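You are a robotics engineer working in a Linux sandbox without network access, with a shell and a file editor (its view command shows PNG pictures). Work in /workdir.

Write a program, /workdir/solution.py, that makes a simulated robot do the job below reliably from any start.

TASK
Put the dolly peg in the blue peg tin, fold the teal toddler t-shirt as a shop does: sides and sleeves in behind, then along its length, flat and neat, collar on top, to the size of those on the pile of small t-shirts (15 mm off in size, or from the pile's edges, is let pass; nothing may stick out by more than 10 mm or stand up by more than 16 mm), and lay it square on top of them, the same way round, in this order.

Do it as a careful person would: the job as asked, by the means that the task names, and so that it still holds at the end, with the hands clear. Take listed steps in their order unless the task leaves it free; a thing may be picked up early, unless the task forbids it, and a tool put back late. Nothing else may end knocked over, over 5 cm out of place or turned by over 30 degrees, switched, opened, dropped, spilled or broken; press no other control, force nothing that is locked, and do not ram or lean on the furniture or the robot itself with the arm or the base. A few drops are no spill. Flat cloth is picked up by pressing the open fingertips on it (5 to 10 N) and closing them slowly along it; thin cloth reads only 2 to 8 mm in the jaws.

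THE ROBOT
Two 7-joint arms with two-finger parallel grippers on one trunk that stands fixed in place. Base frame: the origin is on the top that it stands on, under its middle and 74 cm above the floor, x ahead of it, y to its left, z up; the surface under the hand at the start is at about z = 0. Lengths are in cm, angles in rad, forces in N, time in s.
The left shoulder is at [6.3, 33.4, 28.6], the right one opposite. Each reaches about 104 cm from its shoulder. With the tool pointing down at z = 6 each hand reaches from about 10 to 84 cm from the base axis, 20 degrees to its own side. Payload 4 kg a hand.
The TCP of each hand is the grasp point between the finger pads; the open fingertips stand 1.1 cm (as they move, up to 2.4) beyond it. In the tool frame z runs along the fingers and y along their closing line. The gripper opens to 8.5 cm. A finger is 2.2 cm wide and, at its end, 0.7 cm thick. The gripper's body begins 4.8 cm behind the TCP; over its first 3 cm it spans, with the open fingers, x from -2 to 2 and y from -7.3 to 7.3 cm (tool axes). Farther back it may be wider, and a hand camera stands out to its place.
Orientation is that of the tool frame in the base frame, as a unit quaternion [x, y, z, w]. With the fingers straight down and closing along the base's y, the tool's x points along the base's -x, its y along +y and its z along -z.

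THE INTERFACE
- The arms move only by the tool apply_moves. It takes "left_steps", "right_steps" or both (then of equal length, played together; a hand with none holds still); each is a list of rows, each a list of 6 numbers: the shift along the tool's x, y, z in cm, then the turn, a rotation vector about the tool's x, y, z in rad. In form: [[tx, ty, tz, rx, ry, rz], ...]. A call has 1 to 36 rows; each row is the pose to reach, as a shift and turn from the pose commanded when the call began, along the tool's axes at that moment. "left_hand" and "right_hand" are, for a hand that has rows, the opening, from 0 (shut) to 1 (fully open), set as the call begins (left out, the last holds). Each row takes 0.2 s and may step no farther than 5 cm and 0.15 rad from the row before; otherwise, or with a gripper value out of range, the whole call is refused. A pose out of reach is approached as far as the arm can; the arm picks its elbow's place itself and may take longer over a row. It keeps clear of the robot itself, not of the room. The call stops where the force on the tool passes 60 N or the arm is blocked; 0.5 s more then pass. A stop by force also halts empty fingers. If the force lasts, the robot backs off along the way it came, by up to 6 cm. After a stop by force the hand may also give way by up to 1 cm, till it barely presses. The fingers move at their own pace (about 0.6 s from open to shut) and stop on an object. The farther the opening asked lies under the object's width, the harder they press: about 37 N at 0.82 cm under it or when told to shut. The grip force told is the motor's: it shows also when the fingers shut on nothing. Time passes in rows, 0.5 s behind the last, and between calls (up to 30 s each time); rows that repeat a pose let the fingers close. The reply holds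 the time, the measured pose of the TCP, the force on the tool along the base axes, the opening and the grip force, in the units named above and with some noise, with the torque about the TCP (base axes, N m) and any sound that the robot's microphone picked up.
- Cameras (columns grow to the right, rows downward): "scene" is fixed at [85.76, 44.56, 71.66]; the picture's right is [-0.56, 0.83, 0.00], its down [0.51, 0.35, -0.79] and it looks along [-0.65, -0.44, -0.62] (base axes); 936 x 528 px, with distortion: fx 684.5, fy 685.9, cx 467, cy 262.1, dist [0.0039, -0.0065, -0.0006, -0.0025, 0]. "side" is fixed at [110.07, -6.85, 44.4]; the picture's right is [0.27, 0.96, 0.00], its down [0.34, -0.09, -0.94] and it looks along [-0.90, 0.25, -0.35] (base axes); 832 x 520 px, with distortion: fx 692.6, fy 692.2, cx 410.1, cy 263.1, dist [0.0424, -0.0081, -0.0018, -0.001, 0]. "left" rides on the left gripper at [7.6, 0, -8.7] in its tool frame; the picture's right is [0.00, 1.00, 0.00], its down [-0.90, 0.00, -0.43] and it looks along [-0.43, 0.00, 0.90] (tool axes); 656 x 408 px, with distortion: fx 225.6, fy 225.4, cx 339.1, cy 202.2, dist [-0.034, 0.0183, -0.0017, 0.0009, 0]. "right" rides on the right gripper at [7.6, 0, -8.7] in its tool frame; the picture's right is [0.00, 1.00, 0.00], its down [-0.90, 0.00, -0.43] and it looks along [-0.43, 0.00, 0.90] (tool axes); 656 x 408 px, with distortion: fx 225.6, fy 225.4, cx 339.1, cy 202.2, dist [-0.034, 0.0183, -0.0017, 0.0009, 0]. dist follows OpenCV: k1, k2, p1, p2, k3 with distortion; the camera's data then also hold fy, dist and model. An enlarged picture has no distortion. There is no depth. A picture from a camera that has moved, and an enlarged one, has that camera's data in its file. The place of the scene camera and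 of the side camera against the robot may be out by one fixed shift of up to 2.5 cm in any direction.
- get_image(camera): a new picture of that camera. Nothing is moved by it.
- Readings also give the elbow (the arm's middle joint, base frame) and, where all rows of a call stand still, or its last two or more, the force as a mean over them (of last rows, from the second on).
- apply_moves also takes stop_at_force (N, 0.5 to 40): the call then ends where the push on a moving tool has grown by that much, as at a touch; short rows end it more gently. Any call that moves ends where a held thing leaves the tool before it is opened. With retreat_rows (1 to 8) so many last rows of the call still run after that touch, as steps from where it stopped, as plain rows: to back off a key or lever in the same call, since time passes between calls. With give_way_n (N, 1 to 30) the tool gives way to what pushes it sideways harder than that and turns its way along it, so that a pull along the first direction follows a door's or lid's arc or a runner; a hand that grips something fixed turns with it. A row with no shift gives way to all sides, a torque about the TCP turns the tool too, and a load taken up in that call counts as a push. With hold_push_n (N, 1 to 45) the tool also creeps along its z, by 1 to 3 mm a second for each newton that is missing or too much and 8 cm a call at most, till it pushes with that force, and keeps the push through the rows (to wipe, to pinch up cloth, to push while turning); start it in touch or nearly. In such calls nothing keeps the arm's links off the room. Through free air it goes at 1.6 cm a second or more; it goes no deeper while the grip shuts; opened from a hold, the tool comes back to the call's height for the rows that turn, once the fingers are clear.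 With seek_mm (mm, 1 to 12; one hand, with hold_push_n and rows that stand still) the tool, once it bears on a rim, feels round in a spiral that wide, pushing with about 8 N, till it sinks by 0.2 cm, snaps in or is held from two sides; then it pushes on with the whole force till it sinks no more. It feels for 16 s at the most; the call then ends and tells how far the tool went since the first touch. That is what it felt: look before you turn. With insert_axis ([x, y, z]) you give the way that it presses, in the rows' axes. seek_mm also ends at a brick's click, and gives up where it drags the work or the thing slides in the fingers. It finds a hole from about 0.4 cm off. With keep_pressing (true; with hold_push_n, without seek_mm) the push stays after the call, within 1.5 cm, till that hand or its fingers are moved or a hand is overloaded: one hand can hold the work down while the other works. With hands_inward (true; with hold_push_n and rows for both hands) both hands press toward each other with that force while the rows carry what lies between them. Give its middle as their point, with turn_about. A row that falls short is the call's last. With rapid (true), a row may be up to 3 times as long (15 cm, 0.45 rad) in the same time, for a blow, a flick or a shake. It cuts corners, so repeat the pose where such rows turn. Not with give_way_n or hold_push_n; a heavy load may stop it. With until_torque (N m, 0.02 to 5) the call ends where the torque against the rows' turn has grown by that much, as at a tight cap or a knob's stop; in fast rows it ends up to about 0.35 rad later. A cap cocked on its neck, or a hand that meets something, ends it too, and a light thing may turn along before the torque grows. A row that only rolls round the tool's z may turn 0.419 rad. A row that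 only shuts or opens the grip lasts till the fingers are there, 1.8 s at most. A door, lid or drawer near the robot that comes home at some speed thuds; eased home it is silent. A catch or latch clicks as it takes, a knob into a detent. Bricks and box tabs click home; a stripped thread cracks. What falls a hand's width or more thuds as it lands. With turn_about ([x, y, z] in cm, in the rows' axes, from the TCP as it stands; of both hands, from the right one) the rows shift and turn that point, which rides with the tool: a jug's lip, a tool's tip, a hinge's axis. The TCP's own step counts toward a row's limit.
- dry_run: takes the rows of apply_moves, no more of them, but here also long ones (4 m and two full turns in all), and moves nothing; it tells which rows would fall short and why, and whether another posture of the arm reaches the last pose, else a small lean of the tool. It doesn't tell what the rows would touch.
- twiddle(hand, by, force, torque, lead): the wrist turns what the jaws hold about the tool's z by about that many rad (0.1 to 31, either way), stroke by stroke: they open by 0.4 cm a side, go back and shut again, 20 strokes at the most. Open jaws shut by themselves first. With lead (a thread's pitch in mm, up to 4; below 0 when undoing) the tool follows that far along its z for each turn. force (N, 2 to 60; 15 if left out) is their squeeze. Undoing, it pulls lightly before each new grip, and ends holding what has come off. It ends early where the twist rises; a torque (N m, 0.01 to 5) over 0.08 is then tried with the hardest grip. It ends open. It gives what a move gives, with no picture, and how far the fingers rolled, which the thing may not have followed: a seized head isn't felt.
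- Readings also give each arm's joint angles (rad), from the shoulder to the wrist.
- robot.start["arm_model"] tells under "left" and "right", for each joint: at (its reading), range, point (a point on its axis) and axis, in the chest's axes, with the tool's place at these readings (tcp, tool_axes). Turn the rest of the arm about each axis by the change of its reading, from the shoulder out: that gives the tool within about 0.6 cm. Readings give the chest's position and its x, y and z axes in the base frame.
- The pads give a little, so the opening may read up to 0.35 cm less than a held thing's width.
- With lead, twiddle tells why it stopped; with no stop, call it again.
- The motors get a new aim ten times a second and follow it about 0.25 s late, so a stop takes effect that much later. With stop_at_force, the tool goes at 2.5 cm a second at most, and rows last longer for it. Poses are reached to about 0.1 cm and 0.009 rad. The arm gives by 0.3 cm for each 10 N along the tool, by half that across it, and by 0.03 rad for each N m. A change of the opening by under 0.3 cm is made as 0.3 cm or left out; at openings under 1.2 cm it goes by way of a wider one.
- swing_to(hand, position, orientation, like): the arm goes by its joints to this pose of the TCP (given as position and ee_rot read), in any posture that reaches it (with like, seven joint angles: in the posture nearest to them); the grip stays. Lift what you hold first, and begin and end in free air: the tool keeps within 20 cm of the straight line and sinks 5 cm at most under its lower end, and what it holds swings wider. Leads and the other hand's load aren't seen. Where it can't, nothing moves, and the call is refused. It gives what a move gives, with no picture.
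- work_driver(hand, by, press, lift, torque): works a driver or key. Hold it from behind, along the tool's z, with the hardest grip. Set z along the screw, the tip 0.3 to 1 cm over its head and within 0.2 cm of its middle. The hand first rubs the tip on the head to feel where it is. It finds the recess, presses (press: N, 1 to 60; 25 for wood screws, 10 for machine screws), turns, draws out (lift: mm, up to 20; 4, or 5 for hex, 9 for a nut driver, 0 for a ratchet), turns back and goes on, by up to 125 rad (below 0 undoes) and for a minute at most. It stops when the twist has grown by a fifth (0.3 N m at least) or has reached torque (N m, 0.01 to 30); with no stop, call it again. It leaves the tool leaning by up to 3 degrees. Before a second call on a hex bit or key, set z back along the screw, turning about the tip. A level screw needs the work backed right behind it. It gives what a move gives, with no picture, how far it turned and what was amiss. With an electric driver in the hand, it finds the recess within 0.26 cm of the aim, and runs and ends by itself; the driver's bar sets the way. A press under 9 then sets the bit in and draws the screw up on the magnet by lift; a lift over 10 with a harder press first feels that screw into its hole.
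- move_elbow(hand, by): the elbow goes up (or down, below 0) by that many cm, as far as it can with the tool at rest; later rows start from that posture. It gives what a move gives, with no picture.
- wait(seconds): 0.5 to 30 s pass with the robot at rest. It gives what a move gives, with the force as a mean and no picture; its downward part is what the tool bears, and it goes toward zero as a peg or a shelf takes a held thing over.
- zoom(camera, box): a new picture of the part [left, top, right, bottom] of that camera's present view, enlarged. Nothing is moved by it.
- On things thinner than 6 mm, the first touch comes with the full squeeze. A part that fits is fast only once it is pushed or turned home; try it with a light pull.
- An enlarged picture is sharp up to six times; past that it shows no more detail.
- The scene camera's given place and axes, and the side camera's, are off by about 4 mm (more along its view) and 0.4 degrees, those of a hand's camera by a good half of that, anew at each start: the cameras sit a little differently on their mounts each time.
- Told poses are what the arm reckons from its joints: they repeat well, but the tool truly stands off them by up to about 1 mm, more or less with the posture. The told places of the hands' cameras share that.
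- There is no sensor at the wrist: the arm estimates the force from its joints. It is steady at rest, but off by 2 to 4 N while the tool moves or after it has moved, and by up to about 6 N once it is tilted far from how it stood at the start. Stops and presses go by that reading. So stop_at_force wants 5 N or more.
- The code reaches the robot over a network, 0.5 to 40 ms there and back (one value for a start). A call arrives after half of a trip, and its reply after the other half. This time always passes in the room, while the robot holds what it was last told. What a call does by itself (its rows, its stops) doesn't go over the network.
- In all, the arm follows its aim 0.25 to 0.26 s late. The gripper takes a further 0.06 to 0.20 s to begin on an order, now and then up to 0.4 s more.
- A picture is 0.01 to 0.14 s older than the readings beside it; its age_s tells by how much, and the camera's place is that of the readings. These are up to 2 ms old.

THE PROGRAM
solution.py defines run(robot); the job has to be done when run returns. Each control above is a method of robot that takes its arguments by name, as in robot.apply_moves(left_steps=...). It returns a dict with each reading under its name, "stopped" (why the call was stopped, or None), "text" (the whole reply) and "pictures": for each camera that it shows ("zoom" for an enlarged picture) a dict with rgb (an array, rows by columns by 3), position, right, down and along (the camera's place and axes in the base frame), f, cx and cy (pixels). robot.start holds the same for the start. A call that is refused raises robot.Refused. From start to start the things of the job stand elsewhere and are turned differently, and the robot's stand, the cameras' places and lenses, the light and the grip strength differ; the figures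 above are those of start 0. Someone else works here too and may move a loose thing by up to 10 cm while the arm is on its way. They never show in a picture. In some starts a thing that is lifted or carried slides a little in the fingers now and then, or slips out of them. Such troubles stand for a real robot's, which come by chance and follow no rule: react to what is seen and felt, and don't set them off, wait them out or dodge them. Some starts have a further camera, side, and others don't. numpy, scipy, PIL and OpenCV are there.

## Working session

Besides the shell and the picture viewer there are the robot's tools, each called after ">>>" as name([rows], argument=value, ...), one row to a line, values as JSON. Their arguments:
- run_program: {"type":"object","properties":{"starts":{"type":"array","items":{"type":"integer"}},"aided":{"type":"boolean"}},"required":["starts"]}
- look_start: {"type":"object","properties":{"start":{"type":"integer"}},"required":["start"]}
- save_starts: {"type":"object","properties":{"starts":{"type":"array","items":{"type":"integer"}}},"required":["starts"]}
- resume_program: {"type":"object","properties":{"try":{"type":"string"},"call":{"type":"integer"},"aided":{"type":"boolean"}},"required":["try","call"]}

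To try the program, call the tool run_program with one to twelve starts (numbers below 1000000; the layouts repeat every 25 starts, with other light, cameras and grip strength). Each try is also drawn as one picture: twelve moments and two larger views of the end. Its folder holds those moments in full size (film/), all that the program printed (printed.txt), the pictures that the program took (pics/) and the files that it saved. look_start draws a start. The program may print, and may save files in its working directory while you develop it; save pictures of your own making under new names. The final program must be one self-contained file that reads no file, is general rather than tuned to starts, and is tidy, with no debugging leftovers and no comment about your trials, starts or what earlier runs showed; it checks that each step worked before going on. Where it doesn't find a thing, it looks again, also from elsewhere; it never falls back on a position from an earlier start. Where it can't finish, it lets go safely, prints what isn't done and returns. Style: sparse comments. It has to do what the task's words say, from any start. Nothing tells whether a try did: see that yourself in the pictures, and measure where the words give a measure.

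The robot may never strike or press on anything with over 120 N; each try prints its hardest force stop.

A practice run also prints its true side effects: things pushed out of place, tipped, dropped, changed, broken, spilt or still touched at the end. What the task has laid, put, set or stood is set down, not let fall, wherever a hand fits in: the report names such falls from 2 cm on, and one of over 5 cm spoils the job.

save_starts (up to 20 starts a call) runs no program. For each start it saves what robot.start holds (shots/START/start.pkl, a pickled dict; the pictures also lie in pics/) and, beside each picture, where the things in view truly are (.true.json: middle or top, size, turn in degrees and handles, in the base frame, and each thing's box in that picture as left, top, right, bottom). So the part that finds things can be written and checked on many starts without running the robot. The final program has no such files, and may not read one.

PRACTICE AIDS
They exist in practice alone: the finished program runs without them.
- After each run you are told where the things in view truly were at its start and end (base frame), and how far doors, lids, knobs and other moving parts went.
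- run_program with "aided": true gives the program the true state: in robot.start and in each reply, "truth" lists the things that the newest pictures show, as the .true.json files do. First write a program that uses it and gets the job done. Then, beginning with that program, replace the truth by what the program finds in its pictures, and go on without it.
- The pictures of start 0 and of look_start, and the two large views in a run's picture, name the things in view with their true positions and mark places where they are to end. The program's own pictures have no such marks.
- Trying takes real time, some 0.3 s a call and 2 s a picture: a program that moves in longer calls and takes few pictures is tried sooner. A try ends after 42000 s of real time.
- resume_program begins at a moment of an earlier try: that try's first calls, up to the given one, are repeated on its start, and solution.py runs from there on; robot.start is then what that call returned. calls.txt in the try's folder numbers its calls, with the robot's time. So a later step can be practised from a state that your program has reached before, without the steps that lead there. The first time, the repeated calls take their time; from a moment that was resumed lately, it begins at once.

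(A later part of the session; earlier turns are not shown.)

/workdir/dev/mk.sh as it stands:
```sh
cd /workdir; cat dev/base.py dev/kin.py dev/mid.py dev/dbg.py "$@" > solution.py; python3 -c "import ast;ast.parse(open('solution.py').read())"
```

View /workdir/v/s.jpg

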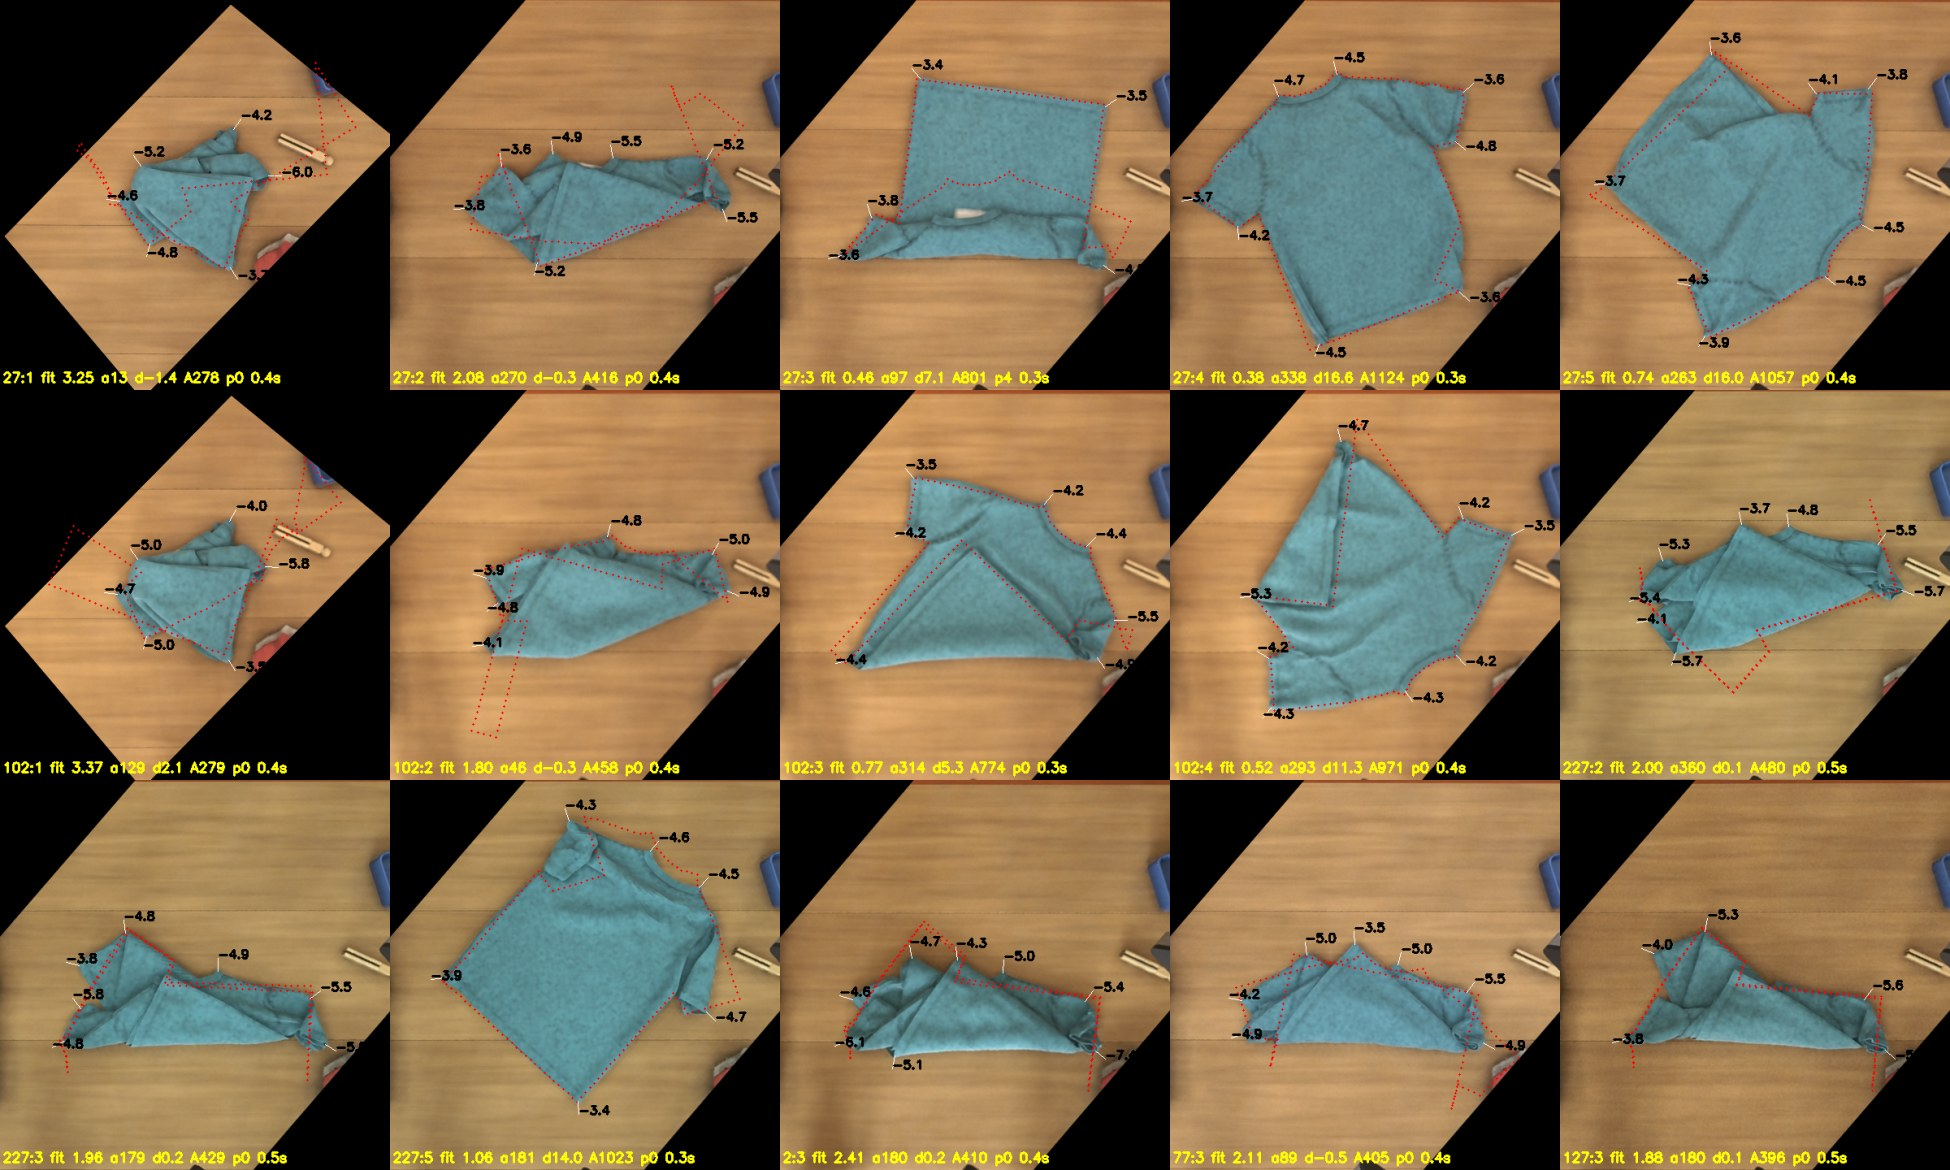

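```bash
cd /workdir; ls; ls src dev runs; cat src/mk.sh; cat src/a_core.py
```

```text
dev
old
pics
runs
shots
solution.py
src
start0
v
dev:
base.py
cal.py
dbg.py
e1.py
e2.py
e3.py
e4.py
e5.py
geo.py
kin.py
m2.py
mid.py
mk.sh
mock.py
mont.py
sheet.py
sv.py
t1.py
t2.py
tops.py

runs:
003_start18
004_start12
004_start18
004_start24
005_start12
005_start18
005_start2
005_start22
005_start24
005_start37
005_start43
005_start49
006_start43
007_start43
008_start43
009_start100
009_start101
009_start102
009_start103
009_start104
009_start105
009_start106
009_start107
009_start108
009_start109
009_start110
009_start111
010_start112
010_start113
010_start114
010_start115
010_start116
010_start117
010_start119
010_start120
010_start121
010_start122
010_start123
010_start124
011_start102
011_start127
011_start152
011_start177
011_start2
011_start202
011_start227
011_start252
011_start27
011_start277
011_start52
011_start77
012_start27
013_start1
013_start3

src:
a_core.py
b_see.py
c_shirt.py
e8.py
mk.sh
z_dbg.py
cd /workdir/src; cat [a-y]_*.py z_dbg.py "$@" > ../solution.py; python3 -c "import ast;ast.parse(open('../solution.py').read())"
"""Puts the peg in its tin, spreads and folds the t-shirt, and lays it on the pile. Lengths are in cm."""
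import itertools
import math
from collections import namedtuple

import cv2
import numpy as np
from scipy import ndimage, optimize
from scipy.spatial.transform import Rotation as Rot

SIDES = ("left", "right")
OTHER = {"left": "right", "right": "left"}
SIGN = {"left": 1, "right": -1}
UP = np.array([0.0, 0.0, 1.0])
OPEN = 8.5
TIP = 2.4
CAMERA_AT = np.array([7.6, 0.0, -8.7 - TIP])
UPPER, FORE, HAND, SHOULDER_Z = 42.1, 31.4, 31.0 + TIP, 28.6


class Trouble(Exception):
    """The job can't go on."""


def xy(p):
    return np.array(p[:2], float)


def at(p, z):
    return np.array([p[0], p[1], z], float)


def norm(v):
    return np.linalg.norm(v, axis=-1)


def unit(v):
    return np.asarray(v, float) / (norm(v)[..., None] + 1e-12)


def dot(a, b):
    return (np.asarray(a) * b).sum(-1)


def wrap(a):
    return (a + math.pi) % (2 * math.pi) - math.pi


def heading(v):
    return np.arctan2(v[..., 1], v[..., 0])


def along(a):
    return np.stack([np.cos(a), np.sin(a)], -1)


def left_of(v):
    return np.stack([-v[..., 1], v[..., 0]], -1)


class Frame(namedtuple("Frame", "centre angle")):
    """A frame on the table. Its points are (across, along): to the right of its heading, and with it."""

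    def way(self, v):
        v, ahead = np.asarray(v, float), along(self.angle)
        return v[..., 1:] * ahead - v[..., :1] * left_of(ahead)

    def place(self, p):
        return self.centre + self.way(p)

    def local(self, p):
        d, ahead = np.asarray(p) - self.centre, along(self.angle)
        return np.stack([-dot(d, left_of(ahead)), dot(d, ahead)], -1)


def pose(p, z, yaw, lean=(0.0, 0.0)):
    """A hand's pose: its fingertips' place, the way its camera faces (not wrapped), and the fingers' lean from straight down."""
    return np.array([p[0], p[1], z, yaw, lean[0], lean[1]], float)


def rotation(q):
    return Rot.from_rotvec([q[5], -q[4], 0]) * Rot.from_euler("z", q[3]) * Rot.from_quat([0, 1, 0, 0])


def pointing(q):
    tilt = norm(q[..., 4:])[..., None]
    return np.concatenate([q[..., 4:] * np.sinc(tilt / math.pi), -np.cos(tilt)], -1)


def tcp(q):
    return q[:3] - TIP * pointing(q)


def raised(q, by):
    return q + [0, 0, by, 0, 0, 0]


class Arm:
    """A rough model of an arm with its elbow up, good for ranking plans."""

    RADII = np.array([5.0] * 3 + [5.2] * 4 + [4.8] * 3 + [4.6] * 4 + [3.0, 3.0, 1.8, 2.8])
    HAND_BALLS = slice(10, None)

    def __init__(self, base):
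        self.base, self.shoulder = base, at(base, SHOULDER_Z)

    def inward(self, p):
        """The yaw that has the wrist in the middle of its range."""
        return heading(p[..., :2] - self.base) + math.pi

    def joints(self, q):
        """Elbow and wrist, and how far the arm is from the ends of its reach."""
        way = pointing(q)
        wrist = q[..., :3] - HAND * way
        span = norm(wrist - self.shoulder)
        ahead = unit(wrist - self.shoulder)
        cos = np.clip((UPPER ** 2 + span ** 2 - FORE ** 2) / (2 * UPPER * span), -1, 1)[..., None]
        elbow = self.shoulder + UPPER * (cos * ahead + np.sqrt(1 - cos ** 2) * unit(UP - ahead * ahead[..., 2:]))
        bend = np.arccos(np.clip(dot(unit(wrist - elbow), way), -1, 1))
        out = norm(wrist[..., :2] - self.base)
        return elbow, wrist, np.min([span - 25.5, 70.5 - span, (1.92 - bend) * 30, out - 14], 0)

    def twist(self, q):
        return self.inward(self.joints(q)[1]) - q[..., 3]

    def balls(self, q):
        elbow, wrist, _ = self.joints(q)
        way, tip = pointing(q), q[..., :3]
        side = np.concatenate([-along(q[..., 3]), 0 * tip[..., :1]], -1)
        side = unit(side - way * dot(side, way)[..., None])
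        jaw = np.cross(way, side)
        points = [0 * tip + at(self.base, z) for z in (8, 18, SHOULDER_Z)]
        points += [self.shoulder + (elbow - self.shoulder) * t for t in (0.25, 0.5, 0.75, 1)]
        points += [elbow + (wrist - elbow) * t for t in (0.33, 0.67, 1)]
        points += [tip - way * d for d in (28, 23, 18, 13)]
        points += [tip - way * 8 + jaw * 2.8, tip - way * 8 - jaw * 2.8, tip - way * 2, tip - way * 12 + side * 7.6]
        return np.stack(points, -2)

    def eased(self, q, direction=None):
        """The poses q, leaned as little as brings them into reach."""
        if direction is None:
            direction = unit(q[..., :2] - self.base)
        tries = np.repeat(q[None], len(LEANS), 0)
        tries[..., 4:] += np.multiply.outer(LEANS, direction)
        best = np.minimum(self.joints(tries)[2], 0.5).argmax(0)
        return np.take_along_axis(tries, best[None, ..., None], 0)[0]

    def eye_pose(self, over, height):
        """The pose that has the camera over a place, on the far side of the fingers."""
        q = pose(over, height, self.inward(over), unit(over - self.base) * 0.25)
        q[:3] -= rotation(q).apply(CAMERA_AT)
        return self.eased(q)


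LEANS = np.array(sorted(np.arange(-18, 23) * 0.05, key=abs))


class Bot:
    """The robot, moved by poses of its fingertips."""

    def __init__(self, robot):
        self.robot, self.last = robot, robot.start
        start = robot.start if "arm_model" in robot.start else dev_model()  # DEV
        self.arm = {s: Arm(xy(start["arm_model"][s]["point"][0]) + xy(start["chest position"])) for s in SIDES}
        self.cmd = {s: self.measured(s) for s in SIDES}

    def measured(self, s):
        turn = Rot.from_quat(self.last[s + "_ee_rot"])
        way = turn.apply(UP)
        tip = self.last[s + "_position"] + TIP * way
        lean = unit(way[:2]) * math.acos(np.clip(-way[2], -1, 1))
        yaw = heading((Rot.from_rotvec([-lean[1], lean[0], 0]) * turn).apply([-1, 0, 0]))
        joints = self.last[s + "_joint angles"]
        near = self.arm[s].inward(tip - HAND * way) - SIGN[s] * (joints[6] + joints[4] * math.cos(joints[5]))
        return pose(tip, tip[2], near + wrap(yaw - near), lean)

    def width(self, s):
        return self.last[s + "_width"]

    def rows(self, paths):
        args = {}
        for s, path in paths.items():
            back, turns = rotation(self.cmd[s]).inv(), [np.zeros(3)]
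            for q in path:
                turn = (back * rotation(q)).as_rotvec()
                turns.append(min((turn, turn - 2 * math.pi * unit(turn)), key=lambda t: norm(t - turns[-1])))
            shifts = back.apply([tcp(q) - tcp(self.cmd[s]) for q in path])
            args[s + "_steps"] = np.c_[shifts, turns[1:]].round(4).tolist()
        return args

    def steps(self, paths, step, turn):
        """The paths from where the hands are now, cut into rows no longer than step and turn."""
        paths = {s: np.vstack([self.cmd[s], path]) for s, path in paths.items()}
        gaps = np.array([np.diff(path, axis=0) for path in paths.values()])
        need = np.maximum(norm(gaps[..., :3]) / step, (np.abs(gaps[..., 3]) + norm(gaps[..., 4:])) / turn).max(0)
        counts = np.maximum(1, np.ceil(need)).astype(int)
        return {s: np.vstack([np.linspace(a, b, n + 1)[1:] for a, b, n in zip(path, path[1:], counts)])
                for s, path in paths.items()}

    def go(self, paths, step=4.6, grip=None, **options):
        """Moves the hands in step through their poses; True if they got to the end."""
        paths = self.steps(paths, step, 0.145)
        hands = {s + "_hand": min(1.0, width / OPEN) for s, width in (grip or {}).items()}
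        turns = max(np.ptp(np.r_[self.cmd[s][3], path[:, 3]]) for s, path in paths.items())
        count = 36 if turns < 2.7 else 18
        for i in range(0, len(next(iter(paths.values()))), count):
            part = {s: path[i:i + count] for s, path in paths.items()}
            self.last = self.robot.apply_moves(**self.rows(part), **hands, **options)
            cut = bool(self.last["stopped"]) or "out of reach" in self.last["text"]
            for s, path in part.items():
                self.cmd[s] = self.measured(s) if cut else path[-1]
            if cut:
                return False
        return True

    def can(self, paths):
        rows = self.rows(self.steps(paths, 25, 1.5))
        self.verdict = self.robot.dry_run(**{name: steps[:36] for name, steps in rows.items()})["text"]  # DEV
        return "fall short" not in self.verdict

    def grip(self, widths):
        return self.go({s: [self.cmd[s]] for s in widths}, grip=widths)

    def swing(self, s, q):
        arm = self.arm[s]
        like = [-SIGN[s] * float(heading(xy(q) - arm.base)), 0.3, 0.0, 1.3, 0.0, 1.4, SIGN[s] * float(arm.twist(q))]
        try:
            self.last = self.robot.swing_to(hand=s, position=tcp(q).tolist(), orientation=rotation(q).as_quat().tolist(), like=like)
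        except self.robot.Refused:
            return False
        self.cmd[s] = self.measured(s)
        return not self.last["stopped"]

    def picture(self, camera):
        return self.robot.get_image(camera=camera)["pictures"][camera]

    def zoom(self, camera, picture, centre, radius):
        ring = centre + radius * along(np.arange(12) * math.pi / 6)
        uv = np.nan_to_num(project(picture, np.c_[ring, np.zeros(12)]))
        size = np.array(picture["rgb"].shape[1::-1])
        low = np.clip(uv.min(0), 0, size - 40)
        box = np.r_[low, np.clip(uv.max(0), low + 40, size)]
        return self.robot.zoom(camera=camera, box=box.astype(int).tolist())["pictures"]["zoom"]


def project(picture, points):
    d = np.asarray(points, float) - picture["position"]
    z = d @ picture["along"]
    z = np.where(z < 1, np.nan, z)
    x, y = d @ picture["right"] / z, d @ picture["down"] / z
    k = picture.get("dist")
    if k is not None:
        r2 = x * x + y * y
        g = np.where(r2 < 4, 1 + k[0] * r2 + k[1] * r2 ** 2 + k[4] * r2 ** 3, np.nan)
        x, y = x * g + 2 * k[2] * x * y + k[3] * (r2 + 2 * x * x), y * g + k[2] * (r2 + 2 * y * y) + 2 * k[3] * x * y
    return np.stack([picture["cx"] + picture["f"] * x, picture["cy"] + picture.get("fy", picture["f"]) * y], -1)
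```

```bash
cd /workdir; cat src/b_see.py; cat src/c_shirt.py; cat src/z_dbg.py
```

```text
class Grid:
    """A patch of the level plane as seen from above: rows run along -x, columns along -y."""

    def __init__(self, centre, half, scale):
        self.scale = scale
        self.corner = xy(centre) + half
        self.shape = tuple(np.broadcast_to(np.round(2 * np.asarray(half) * scale).astype(int), 2))

    def places(self, cells):
        return self.corner - (np.asarray(cells) + 0.5) / self.scale

    def cells(self, places):
        return (self.corner - np.asarray(places)) * self.scale - 0.5

    def all_places(self):
        return self.places(np.moveaxis(np.indices(self.shape), 0, -1))

    def sample(self, field, places, outside):
        cells = np.moveaxis(self.cells(places), -1, 0)
        return ndimage.map_coordinates(field, cells, order=1, cval=outside, output=float)

    def disc(self, radius):
        n = 2 * max(1, round(radius * self.scale)) + 1
        return cv2.getStructuringElement(cv2.MORPH_ELLIPSE, (n, n))

    def opened(self, mask, radius):
        return cv2.morphologyEx(mask.astype(np.uint8), cv2.MORPH_OPEN, self.disc(radius)) > 0

    def closed(self, mask, radius):
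        return cv2.morphologyEx(mask.astype(np.uint8), cv2.MORPH_CLOSE, self.disc(radius)) > 0

    def grown(self, mask, radius):
        return cv2.dilate(mask.astype(np.uint8), self.disc(radius)) > 0

    def depth(self, mask):
        """Distance to the mask's edge, above zero inside it."""
        inside, outside = (cv2.distanceTransform(m.astype(np.uint8), cv2.DIST_L2, 0) for m in (mask, ~mask))
        return np.clip(np.where(mask, inside - 0.5, 0.5 - outside) / self.scale, -200, 200)

    def blobs(self, mask, least):
        labels, n = ndimage.label(mask)
        sizes = np.bincount(labels.ravel(), minlength=n + 1)[1:] / self.scale ** 2
        return [ndimage.binary_fill_holes(labels == i + 1) for i in np.argsort(-sizes) if sizes[i] >= least]

    def area(self, mask):
        return mask.sum() / self.scale ** 2

    def outline(self, mask):
        found = cv2.findContours(mask.astype(np.uint8), cv2.RETR_EXTERNAL, cv2.CHAIN_APPROX_NONE)[0]
        return self.places(max(found, key=len)[:, 0, ::-1])

    def middle(self, mask):
        return self.places(ndimage.center_of_mass(mask))

    def box(self, mask):
        """The least rectangle round the mask: its frame, headed along its length, and its width and length."""
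        centre, size, angle = cv2.minAreaRect(self.outline(mask).astype(np.float32))
        angle = math.radians(angle + (90 if size[1] > size[0] else 0))
        return Frame(np.array(centre), angle), np.sort(size) + 1 / self.scale

    def filled(self, polygon):
        mask = np.zeros(self.shape, np.uint8)
        return cv2.fillPoly(mask, [np.round(self.cells(polygon)[:, ::-1] * 16).astype(np.int32)], 1, shift=4) > 0


def tints(rgb):
    """Green against red, and blue against green."""
    f = np.log(rgb.astype(np.float32) + 2)
    return f[..., 1] - f[..., 0], f[..., 2] - f[..., 1]


class View:
    """A picture laid onto a grid at height z; its tints are told against the table's."""

    def __init__(self, picture, grid, z, table):
        self.grid = grid
        places = grid.all_places()
        uv = np.nan_to_num(project(picture, np.dstack([places, np.full(grid.shape, z)])), nan=-9).astype(np.float32)
        h, w = picture["rgb"].shape[:2]
        self.seen = (uv[..., 0] > 1) & (uv[..., 0] < w - 2) & (uv[..., 1] > 1) & (uv[..., 1] < h - 2)
        self.rgb = cv2.remap(np.asarray(picture["rgb"], np.float32), uv[..., 0], uv[..., 1], cv2.INTER_LINEAR)
        soft = cv2.GaussianBlur(self.rgb, (0, 0), 1.0)
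        u, v = tints(soft)
        self.u, self.v, self.light = u - table[0], v - table[1], soft[..., 1] / table[2]
        self.clipped = soft[..., 0] > 247

    def table(self):
        return self.seen & (self.u > -0.075) & ((self.u < 0.1) | self.clipped & (self.u < 0.25)) & (np.abs(self.v) < 0.17)

    def coloured(self):
        """Neither the table's colour nor the grey of the robot, nor a blend of the two."""
        return self.seen & (self.light > 0.25) & ((self.u < -0.11) | (np.abs(self.v - 1.55 * self.u) > 0.33))

    def teal(self):
        return self.seen & (self.u > 0.34) & (self.v > 0.45 * self.u) & (self.v < 1.05 * self.u) & (self.light > 0.15)

    def blue(self):
        return self.seen & (self.u > 0.25) & (self.v > 0.57) & (self.v > 1.2 * self.u)

    def red(self):
        return self.seen & (self.u < -0.2) & (self.v > 0.2)


def table_colour(picture):
    """The commonest wood colour of the top ahead of the robot, and how much of it is washed out."""
    rgb = View(picture, Grid((32, 0), np.array([22, 30]), 2), 0, (0, 0, 1)).rgb.reshape(-1, 3)
    u, v = tints(rgb)
    wood = (rgb[:, 1] > 40) & (u < 0.02) & (u > -0.45) & (v < -0.1)
    if wood.sum() < 200:
        return (-0.25, -0.43, 130.0), 1.0
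    return (np.median(u[wood]), np.median(v[wood]), np.median(rgb[wood, 1])), float(np.mean(rgb[:, 1] > 245))


TABLE = Grid((35, 0), np.array([45, 70]), 2)
Thing = namedtuple("Thing", "frame size")


def rectangle(size):
    return np.array([[-1, 1], [1, 1], [1, -1], [-1, -1]]) * np.asarray(size) / 2


def patches(grid, mask, least):
    return grid.blobs(grid.closed(grid.opened(mask, 0.2), 0.4), least)


def find_tin(view, on_top):
    for mask in patches(view.grid, view.blue(), 40):
        frame, size = view.grid.box(mask)
        if 5 < size[0] < 14 and 11 < size[1] < 22 and on_top(frame.centre):
            return Thing(frame, size)
    return None


def find_pile(view, on_top):
    """The top shirt of the pile, headed toward its collar, where the shoulders leave the corners bare."""
    for mask in patches(view.grid, view.red(), 150):
        frame, size = view.grid.box(mask)
        if 13 < size[0] and size[1] < 26 and view.grid.area(mask) > 0.8 * size.prod() and on_top(frame.centre):
            bare = norm(view.grid.outline(mask)[:, None] - frame.place(rectangle(size))).min(0)
            quarter = int(np.argmax(np.minimum(bare, np.roll(bare, -1)) + [0.2, 0, 0.2, 0]))
            return Thing(Frame(frame.centre, frame.angle - quarter * math.pi / 2), size[::-1] if quarter % 2 else size)
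    return None


def peg_kernels(scale, angle):
    """A peg's quarters as filters: light wood, a dark slot, and a shadow round it."""
    size = 12 * scale + 1
    across, length = np.moveaxis(Frame(0, angle).local(Grid((0, 0), size / scale / 2, 3 * scale).all_places()), -1, 0)
    beyond = np.maximum(np.abs(across) - 0.7, np.abs(length) - 4.5)
    shade = np.select([beyond > 0, (np.abs(across) < 0.17) & (length < 1)], [-0.5, -1.0], 1.0)
    for a, b in itertools.product((1, -1), repeat=2):
        part = (beyond < 0.7) & (a * across > 0) & (b * length > 0)
        kernel = np.where(part, shade - shade[part].mean(), 0).astype(np.float32)
        yield cv2.resize(kernel * 18 / np.abs(kernel).sum(), (size, size), interpolation=cv2.INTER_AREA)


def find_peg(view, within, angles):
    """The likeliest place of the peg, and its contrast."""
    grid, light = view.grid, np.log(view.rgb[..., 1] + 2)
    quarters = np.array([[cv2.filter2D(light, -1, k) for k in peg_kernels(grid.scale, a)] for a in angles])
    scores = (2 * quarters.min(1) + quarters.mean(1)) / 3
    wood = cv2.GaussianBlur(view.table().astype(np.float32), (0, 0), 2 * grid.scale)
    scores[:, ~within | (wood < 0.75)] = 0
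    best = np.unravel_index(scores.argmax(), scores.shape)
    return Frame(grid.places(best[1:]), angles[best[0]]), scores[best]


class Room:
    """What is known of the top: where it ends, what stands on it, and how much room there is at each place."""

    def __init__(self, views, posts):
        places = TABLE.all_places()
        teal = np.any([TABLE.opened(v.teal(), 0.5) for v in views], 0)
        heap = TABLE.blobs(teal, 50)
        shirt = teal & (norm(places - TABLE.middle(heap[0])) < 24) if heap else teal
        taken = np.any([TABLE.opened(v.coloured(), 0.5) for v in views], 0) & ~TABLE.grown(shirt, 1.5)
        bare = TABLE.closed(np.any([v.table() for v in views], 0) & ~taken | shirt, 0.5)
        parts = TABLE.blobs(TABLE.opened(bare, 1.5), 500)
        if not parts:
            raise Trouble("the table top is not made out")
        top = TABLE.filled(cv2.convexHull(TABLE.outline(parts[0]).astype(np.float32))[:, 0])
        self.inside = TABLE.depth(top)
        self.to_posts = np.min([norm(places - p) for p in posts], 0) - 5.5
        self.tin = self.pile = None
        for view in views:
            self.update(view)
        self.others = TABLE.opened(top & ~bare & (self.to_posts > 8) & (self.to_low > 4), 1.0)
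        self.to_others = -TABLE.depth(self.others)

    def on_top(self, p):
        return TABLE.sample(self.inside, [p], -99)[0] > -2

    def update(self, view):
        """Follows the tin and the pile, which may be moved."""
        self.tin = find_tin(view, self.on_top) or self.tin
        self.pile = find_pile(view, self.on_top) or self.pile
        low = np.zeros(TABLE.shape, bool)
        for thing in filter(None, (self.tin, self.pile)):
            low |= TABLE.filled(thing.frame.place(rectangle(thing.size + 0.6)))
        self.to_low = -TABLE.depth(low)

    def space(self):
        return np.min([self.inside, self.to_posts, self.to_low, self.to_others - 2], 0)


HEM, CUFF = np.array([14.5, -18.5]), np.array([22.4, 10.0])
HEM_OUT, CUFF_OUT = unit([1.0, -1.0]), unit([1.0, 0.2])
HALF = np.array([HEM, (14.3, 3.8), (18.0, 3.0), CUFF, (12.3, 15.8), (5.9, 18.6), (4.8, 19.8), (2.5, 18.7), (0, 18.4)])
PATTERN = np.vstack([HALF, HALF[-2::-1] * [-1, 1]])
SHEET = Grid((0, 0), 60, 4)
PATTERN_DEPTH = SHEET.depth(SHEET.filled(PATTERN)) - 0.1
Tip = namedtuple("Tip", "point out merit")
Block = namedtuple("Block", "frame size ragged")


def dense(polygon, step):
    return np.vstack([np.linspace(a, b, int(norm(b - a) / step) + 1, endpoint=False)
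                      for a, b in zip(polygon, np.roll(polygon, -1, 0))])


class Crease(namedtuple("Crease", "angle offset")):
    """A line across the pattern; what lies beyond it is turned over."""

    def beyond(self, p):
        return dot(p, along(self.angle)) - self.offset

    def mirrored(self, p):
        return p - 2 * self.beyond(p)[..., None] * along(self.angle)

    def folded(self, p):
        return np.where(self.beyond(p)[..., None] > 0, self.mirrored(p), p)

    def depth(self, p):
        layers = SHEET.sample(PATTERN_DEPTH, [p, self.mirrored(p)], -30)
        return np.minimum(-self.beyond(p), layers.max(0))


class Lie(namedtuple("Lie", "frame crease misfit")):
    """How the shirt lies, if it is flat but for one crease."""

    def place(self, p):
        return self.frame.place(self.crease.folded(p))

    def covered(self, p):
        """How deep the pattern's point p lies inside the other layer."""
        return SHEET.sample(PATTERN_DEPTH, [self.crease.mirrored(p)], -30)[0]


class Catalogue:
    """The pattern's outlines under all single creases, to be matched at any turn."""

    RADII, TURNS = np.arange(4, 28, 1.5), np.arange(72) * math.pi / 36

    def __init__(self):
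        self.polar = self.RADII[:, None, None] * along(self.TURNS)
        cells = Grid((0, 0), 30, 1).all_places()
        self.creases = [Crease(a, d) for a in self.TURNS[::2] for d in np.arange(0, 24, 2.0)]
        self.middles = [cells[c.depth(cells) > 0].mean(0) for c in self.creases]
        self.shapes = np.array([self.signature(c.depth(m + self.polar)) for c, m in zip(self.creases, self.middles)])

    def signature(self, depth):
        return np.clip(depth, -2, 2) * np.sqrt(self.RADII)[:, None]

    def guesses(self, cloth, count):
        seen = self.signature(cloth.depth(Frame(cloth.middle, 0.0).place(self.polar)))
        overlap = np.fft.irfft((np.fft.rfft(seen) * np.fft.rfft(self.shapes).conj()).sum(1))
        cost = (self.shapes ** 2).sum((1, 2)) - 2 * overlap.max(1)
        for i in np.argsort(cost)[:count]:
            angle = self.TURNS[overlap[i].argmax()]
            yield np.r_[cloth.middle - Frame(0, angle).way(self.middles[i]), angle, self.creases[i]]


class Cloth:
    """The shirt as seen from above."""

    def __init__(self, view, mask):
        self.view, self.grid = view, view.grid
        self.area, self.middle = self.grid.area(mask), self.grid.middle(mask)
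        self.edge, self.field = self.grid.outline(mask), self.grid.depth(mask)
        self.mask = mask
        pale = (self.field > 1.0) & (view.u < 0.3) & (view.light > 0.6)
        self.print_area = self.grid.area(self.grid.opened(pale, 0.25))

    def depth(self, p):
        return self.grid.sample(self.field, p, -20)

    def extreme(self, way, near, within):
        """The point of the outline that lies farthest along way, near a place."""
        gaps = norm(self.edge - near)
        edge = self.edge[gaps <= max(within, gaps.min())]
        reach = edge @ way
        return edge[reach > reach.max() - 0.15].mean(0)

    def tips(self):
        """The outline's corners. A sharp one with no other edges near it is likely a single layer."""
        grid, places = self.grid, self.grid.all_places()
        disc = grid.disc(3.0).astype(np.float32)
        share = grid.sample(cv2.filter2D(self.mask.astype(np.float32), -1, disc / disc.sum()), self.edge, 1)
        shade = ndimage.gaussian_gradient_magnitude(np.log(self.view.rgb[..., 1] + 2), 0.15 * grid.scale) * grid.scale
        found = []
        for i in np.argsort(share)[:np.count_nonzero(share < 0.42)]:
            if all(norm(self.edge[i] - tip.point) > 4 for tip in found):
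                gaps = norm(places - self.edge[i])
                out = unit(self.edge[i] - places[self.mask & (gaps < 3.5)].mean(0))
                inner = shade[(self.field > 0.55) & (gaps < 4)]
                rough = np.percentile(inner, 90) if len(inner) else 1.0
                found.append(Tip(self.extreme(out, self.edge[i], 1.5), out, -10 * max(share[i], 0.24) - 3 * rough))
        return found

    def lie(self, catalogue):
        edge, rim = self.edge[::6], dense(PATTERN, 1.5)

        def misses(x):
            frame, crease = Frame(x[:2], x[2]), Crease(*x[3:])
            return np.r_[crease.depth(frame.local(edge)), np.minimum(self.depth(frame.place(crease.folded(rim))), 0)]

        fits = [optimize.least_squares(misses, x, loss="cauchy", f_scale=0.5, x_scale=[1, 1, 0.05, 0.05, 1], max_nfev=30)
                for x in catalogue.guesses(self, 14)]
        best = min(fits, key=lambda fit: fit.cost)
        x = best.x
        return Lie(Frame(x[:2], x[2]), Crease(*x[3:]), np.minimum(np.abs(best.fun), 3).sum() / len(edge))

    def block(self, angle):
        """The folded shirt as a rectangle headed about that way, and how far anything sticks out of it."""
        for _ in range(3):
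            frame = Frame(self.middle, angle)
            x, y = frame.local(self.edge).T
            band = (y > y.min() + 2) & (y < y.max() - 4.5)
            sides = [band & (k * x > 0) for k in (-1, 1)]
            if min(side.sum() for side in sides) < 20:
                return Block(frame, np.zeros(2), 99.0)
            angle -= np.mean([np.polyfit(y[side], x[side], 1)[0] for side in sides])
        low = np.array([np.median(x[sides[0]]), np.median(y[(y < 0) & (np.abs(x) < 0.7 * x.max())])])
        high = np.array([np.median(x[sides[1]]), y.max()])
        ragged = max(low[0] - x.min(), x.max() - high[0], low[1] - y.min())
        return Block(Frame(frame.place((low + high) / 2), frame.angle), high - low, ragged)
import time,os,re,pickle
T0=time.time()
def dev_model():
    return pickle.load(open('/workdir/shots/0/start.pkl','rb'))
def log(*a):
    with open('log.txt','a') as f: print(*a,file=f)
def startno():
    m=re.search(r'start(\d+)',os.getcwd()); return int(m.group(1)) if m else -1
def tru(b):
    return {t['name']:t for t in b.last.get('truth') or []}
def tee(b):
    return tru(b).get('teal toddler t-shirt')
def show(b,tag):
    L=b.last; t=tee(b)
    s=f"[{time.time()-T0:5.0f}r {L['time']:5.1f}s] {tag} {'STOP ' if L['stopped'] else ''}"
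    for h in SIDES:
        s+=f" | {h[0]} {[round(v,1) for v in L[h+'_position']]} w{L[h+'_width']} g{L[h+'_gripper_force']} F{L[h+'_ft_force']}"
    if t: s+=f"\n        tee {t['own_corners']} neck {t['neck']} top {t['top_z']} open {t['lies_open']}".replace(', ',',')
    extra=[l for l in L['text'].split('\n') if not re.match(r'(time|left_|right_|chest|left joints|right joints)',l)]
    extra=[l[:200] for l in extra if 'as much as was asked' not in l]
    if extra: s+='\n        '+' / '.join(extra)
    log(s)
def snap(b,*cams):
    for c in cams or ('scene','side'):
        try: b.picture(c)
        except b.robot.Refused: pass
def keep(name,obj):
    pickle.dump(obj,open(name+'.pkl','wb'))
```

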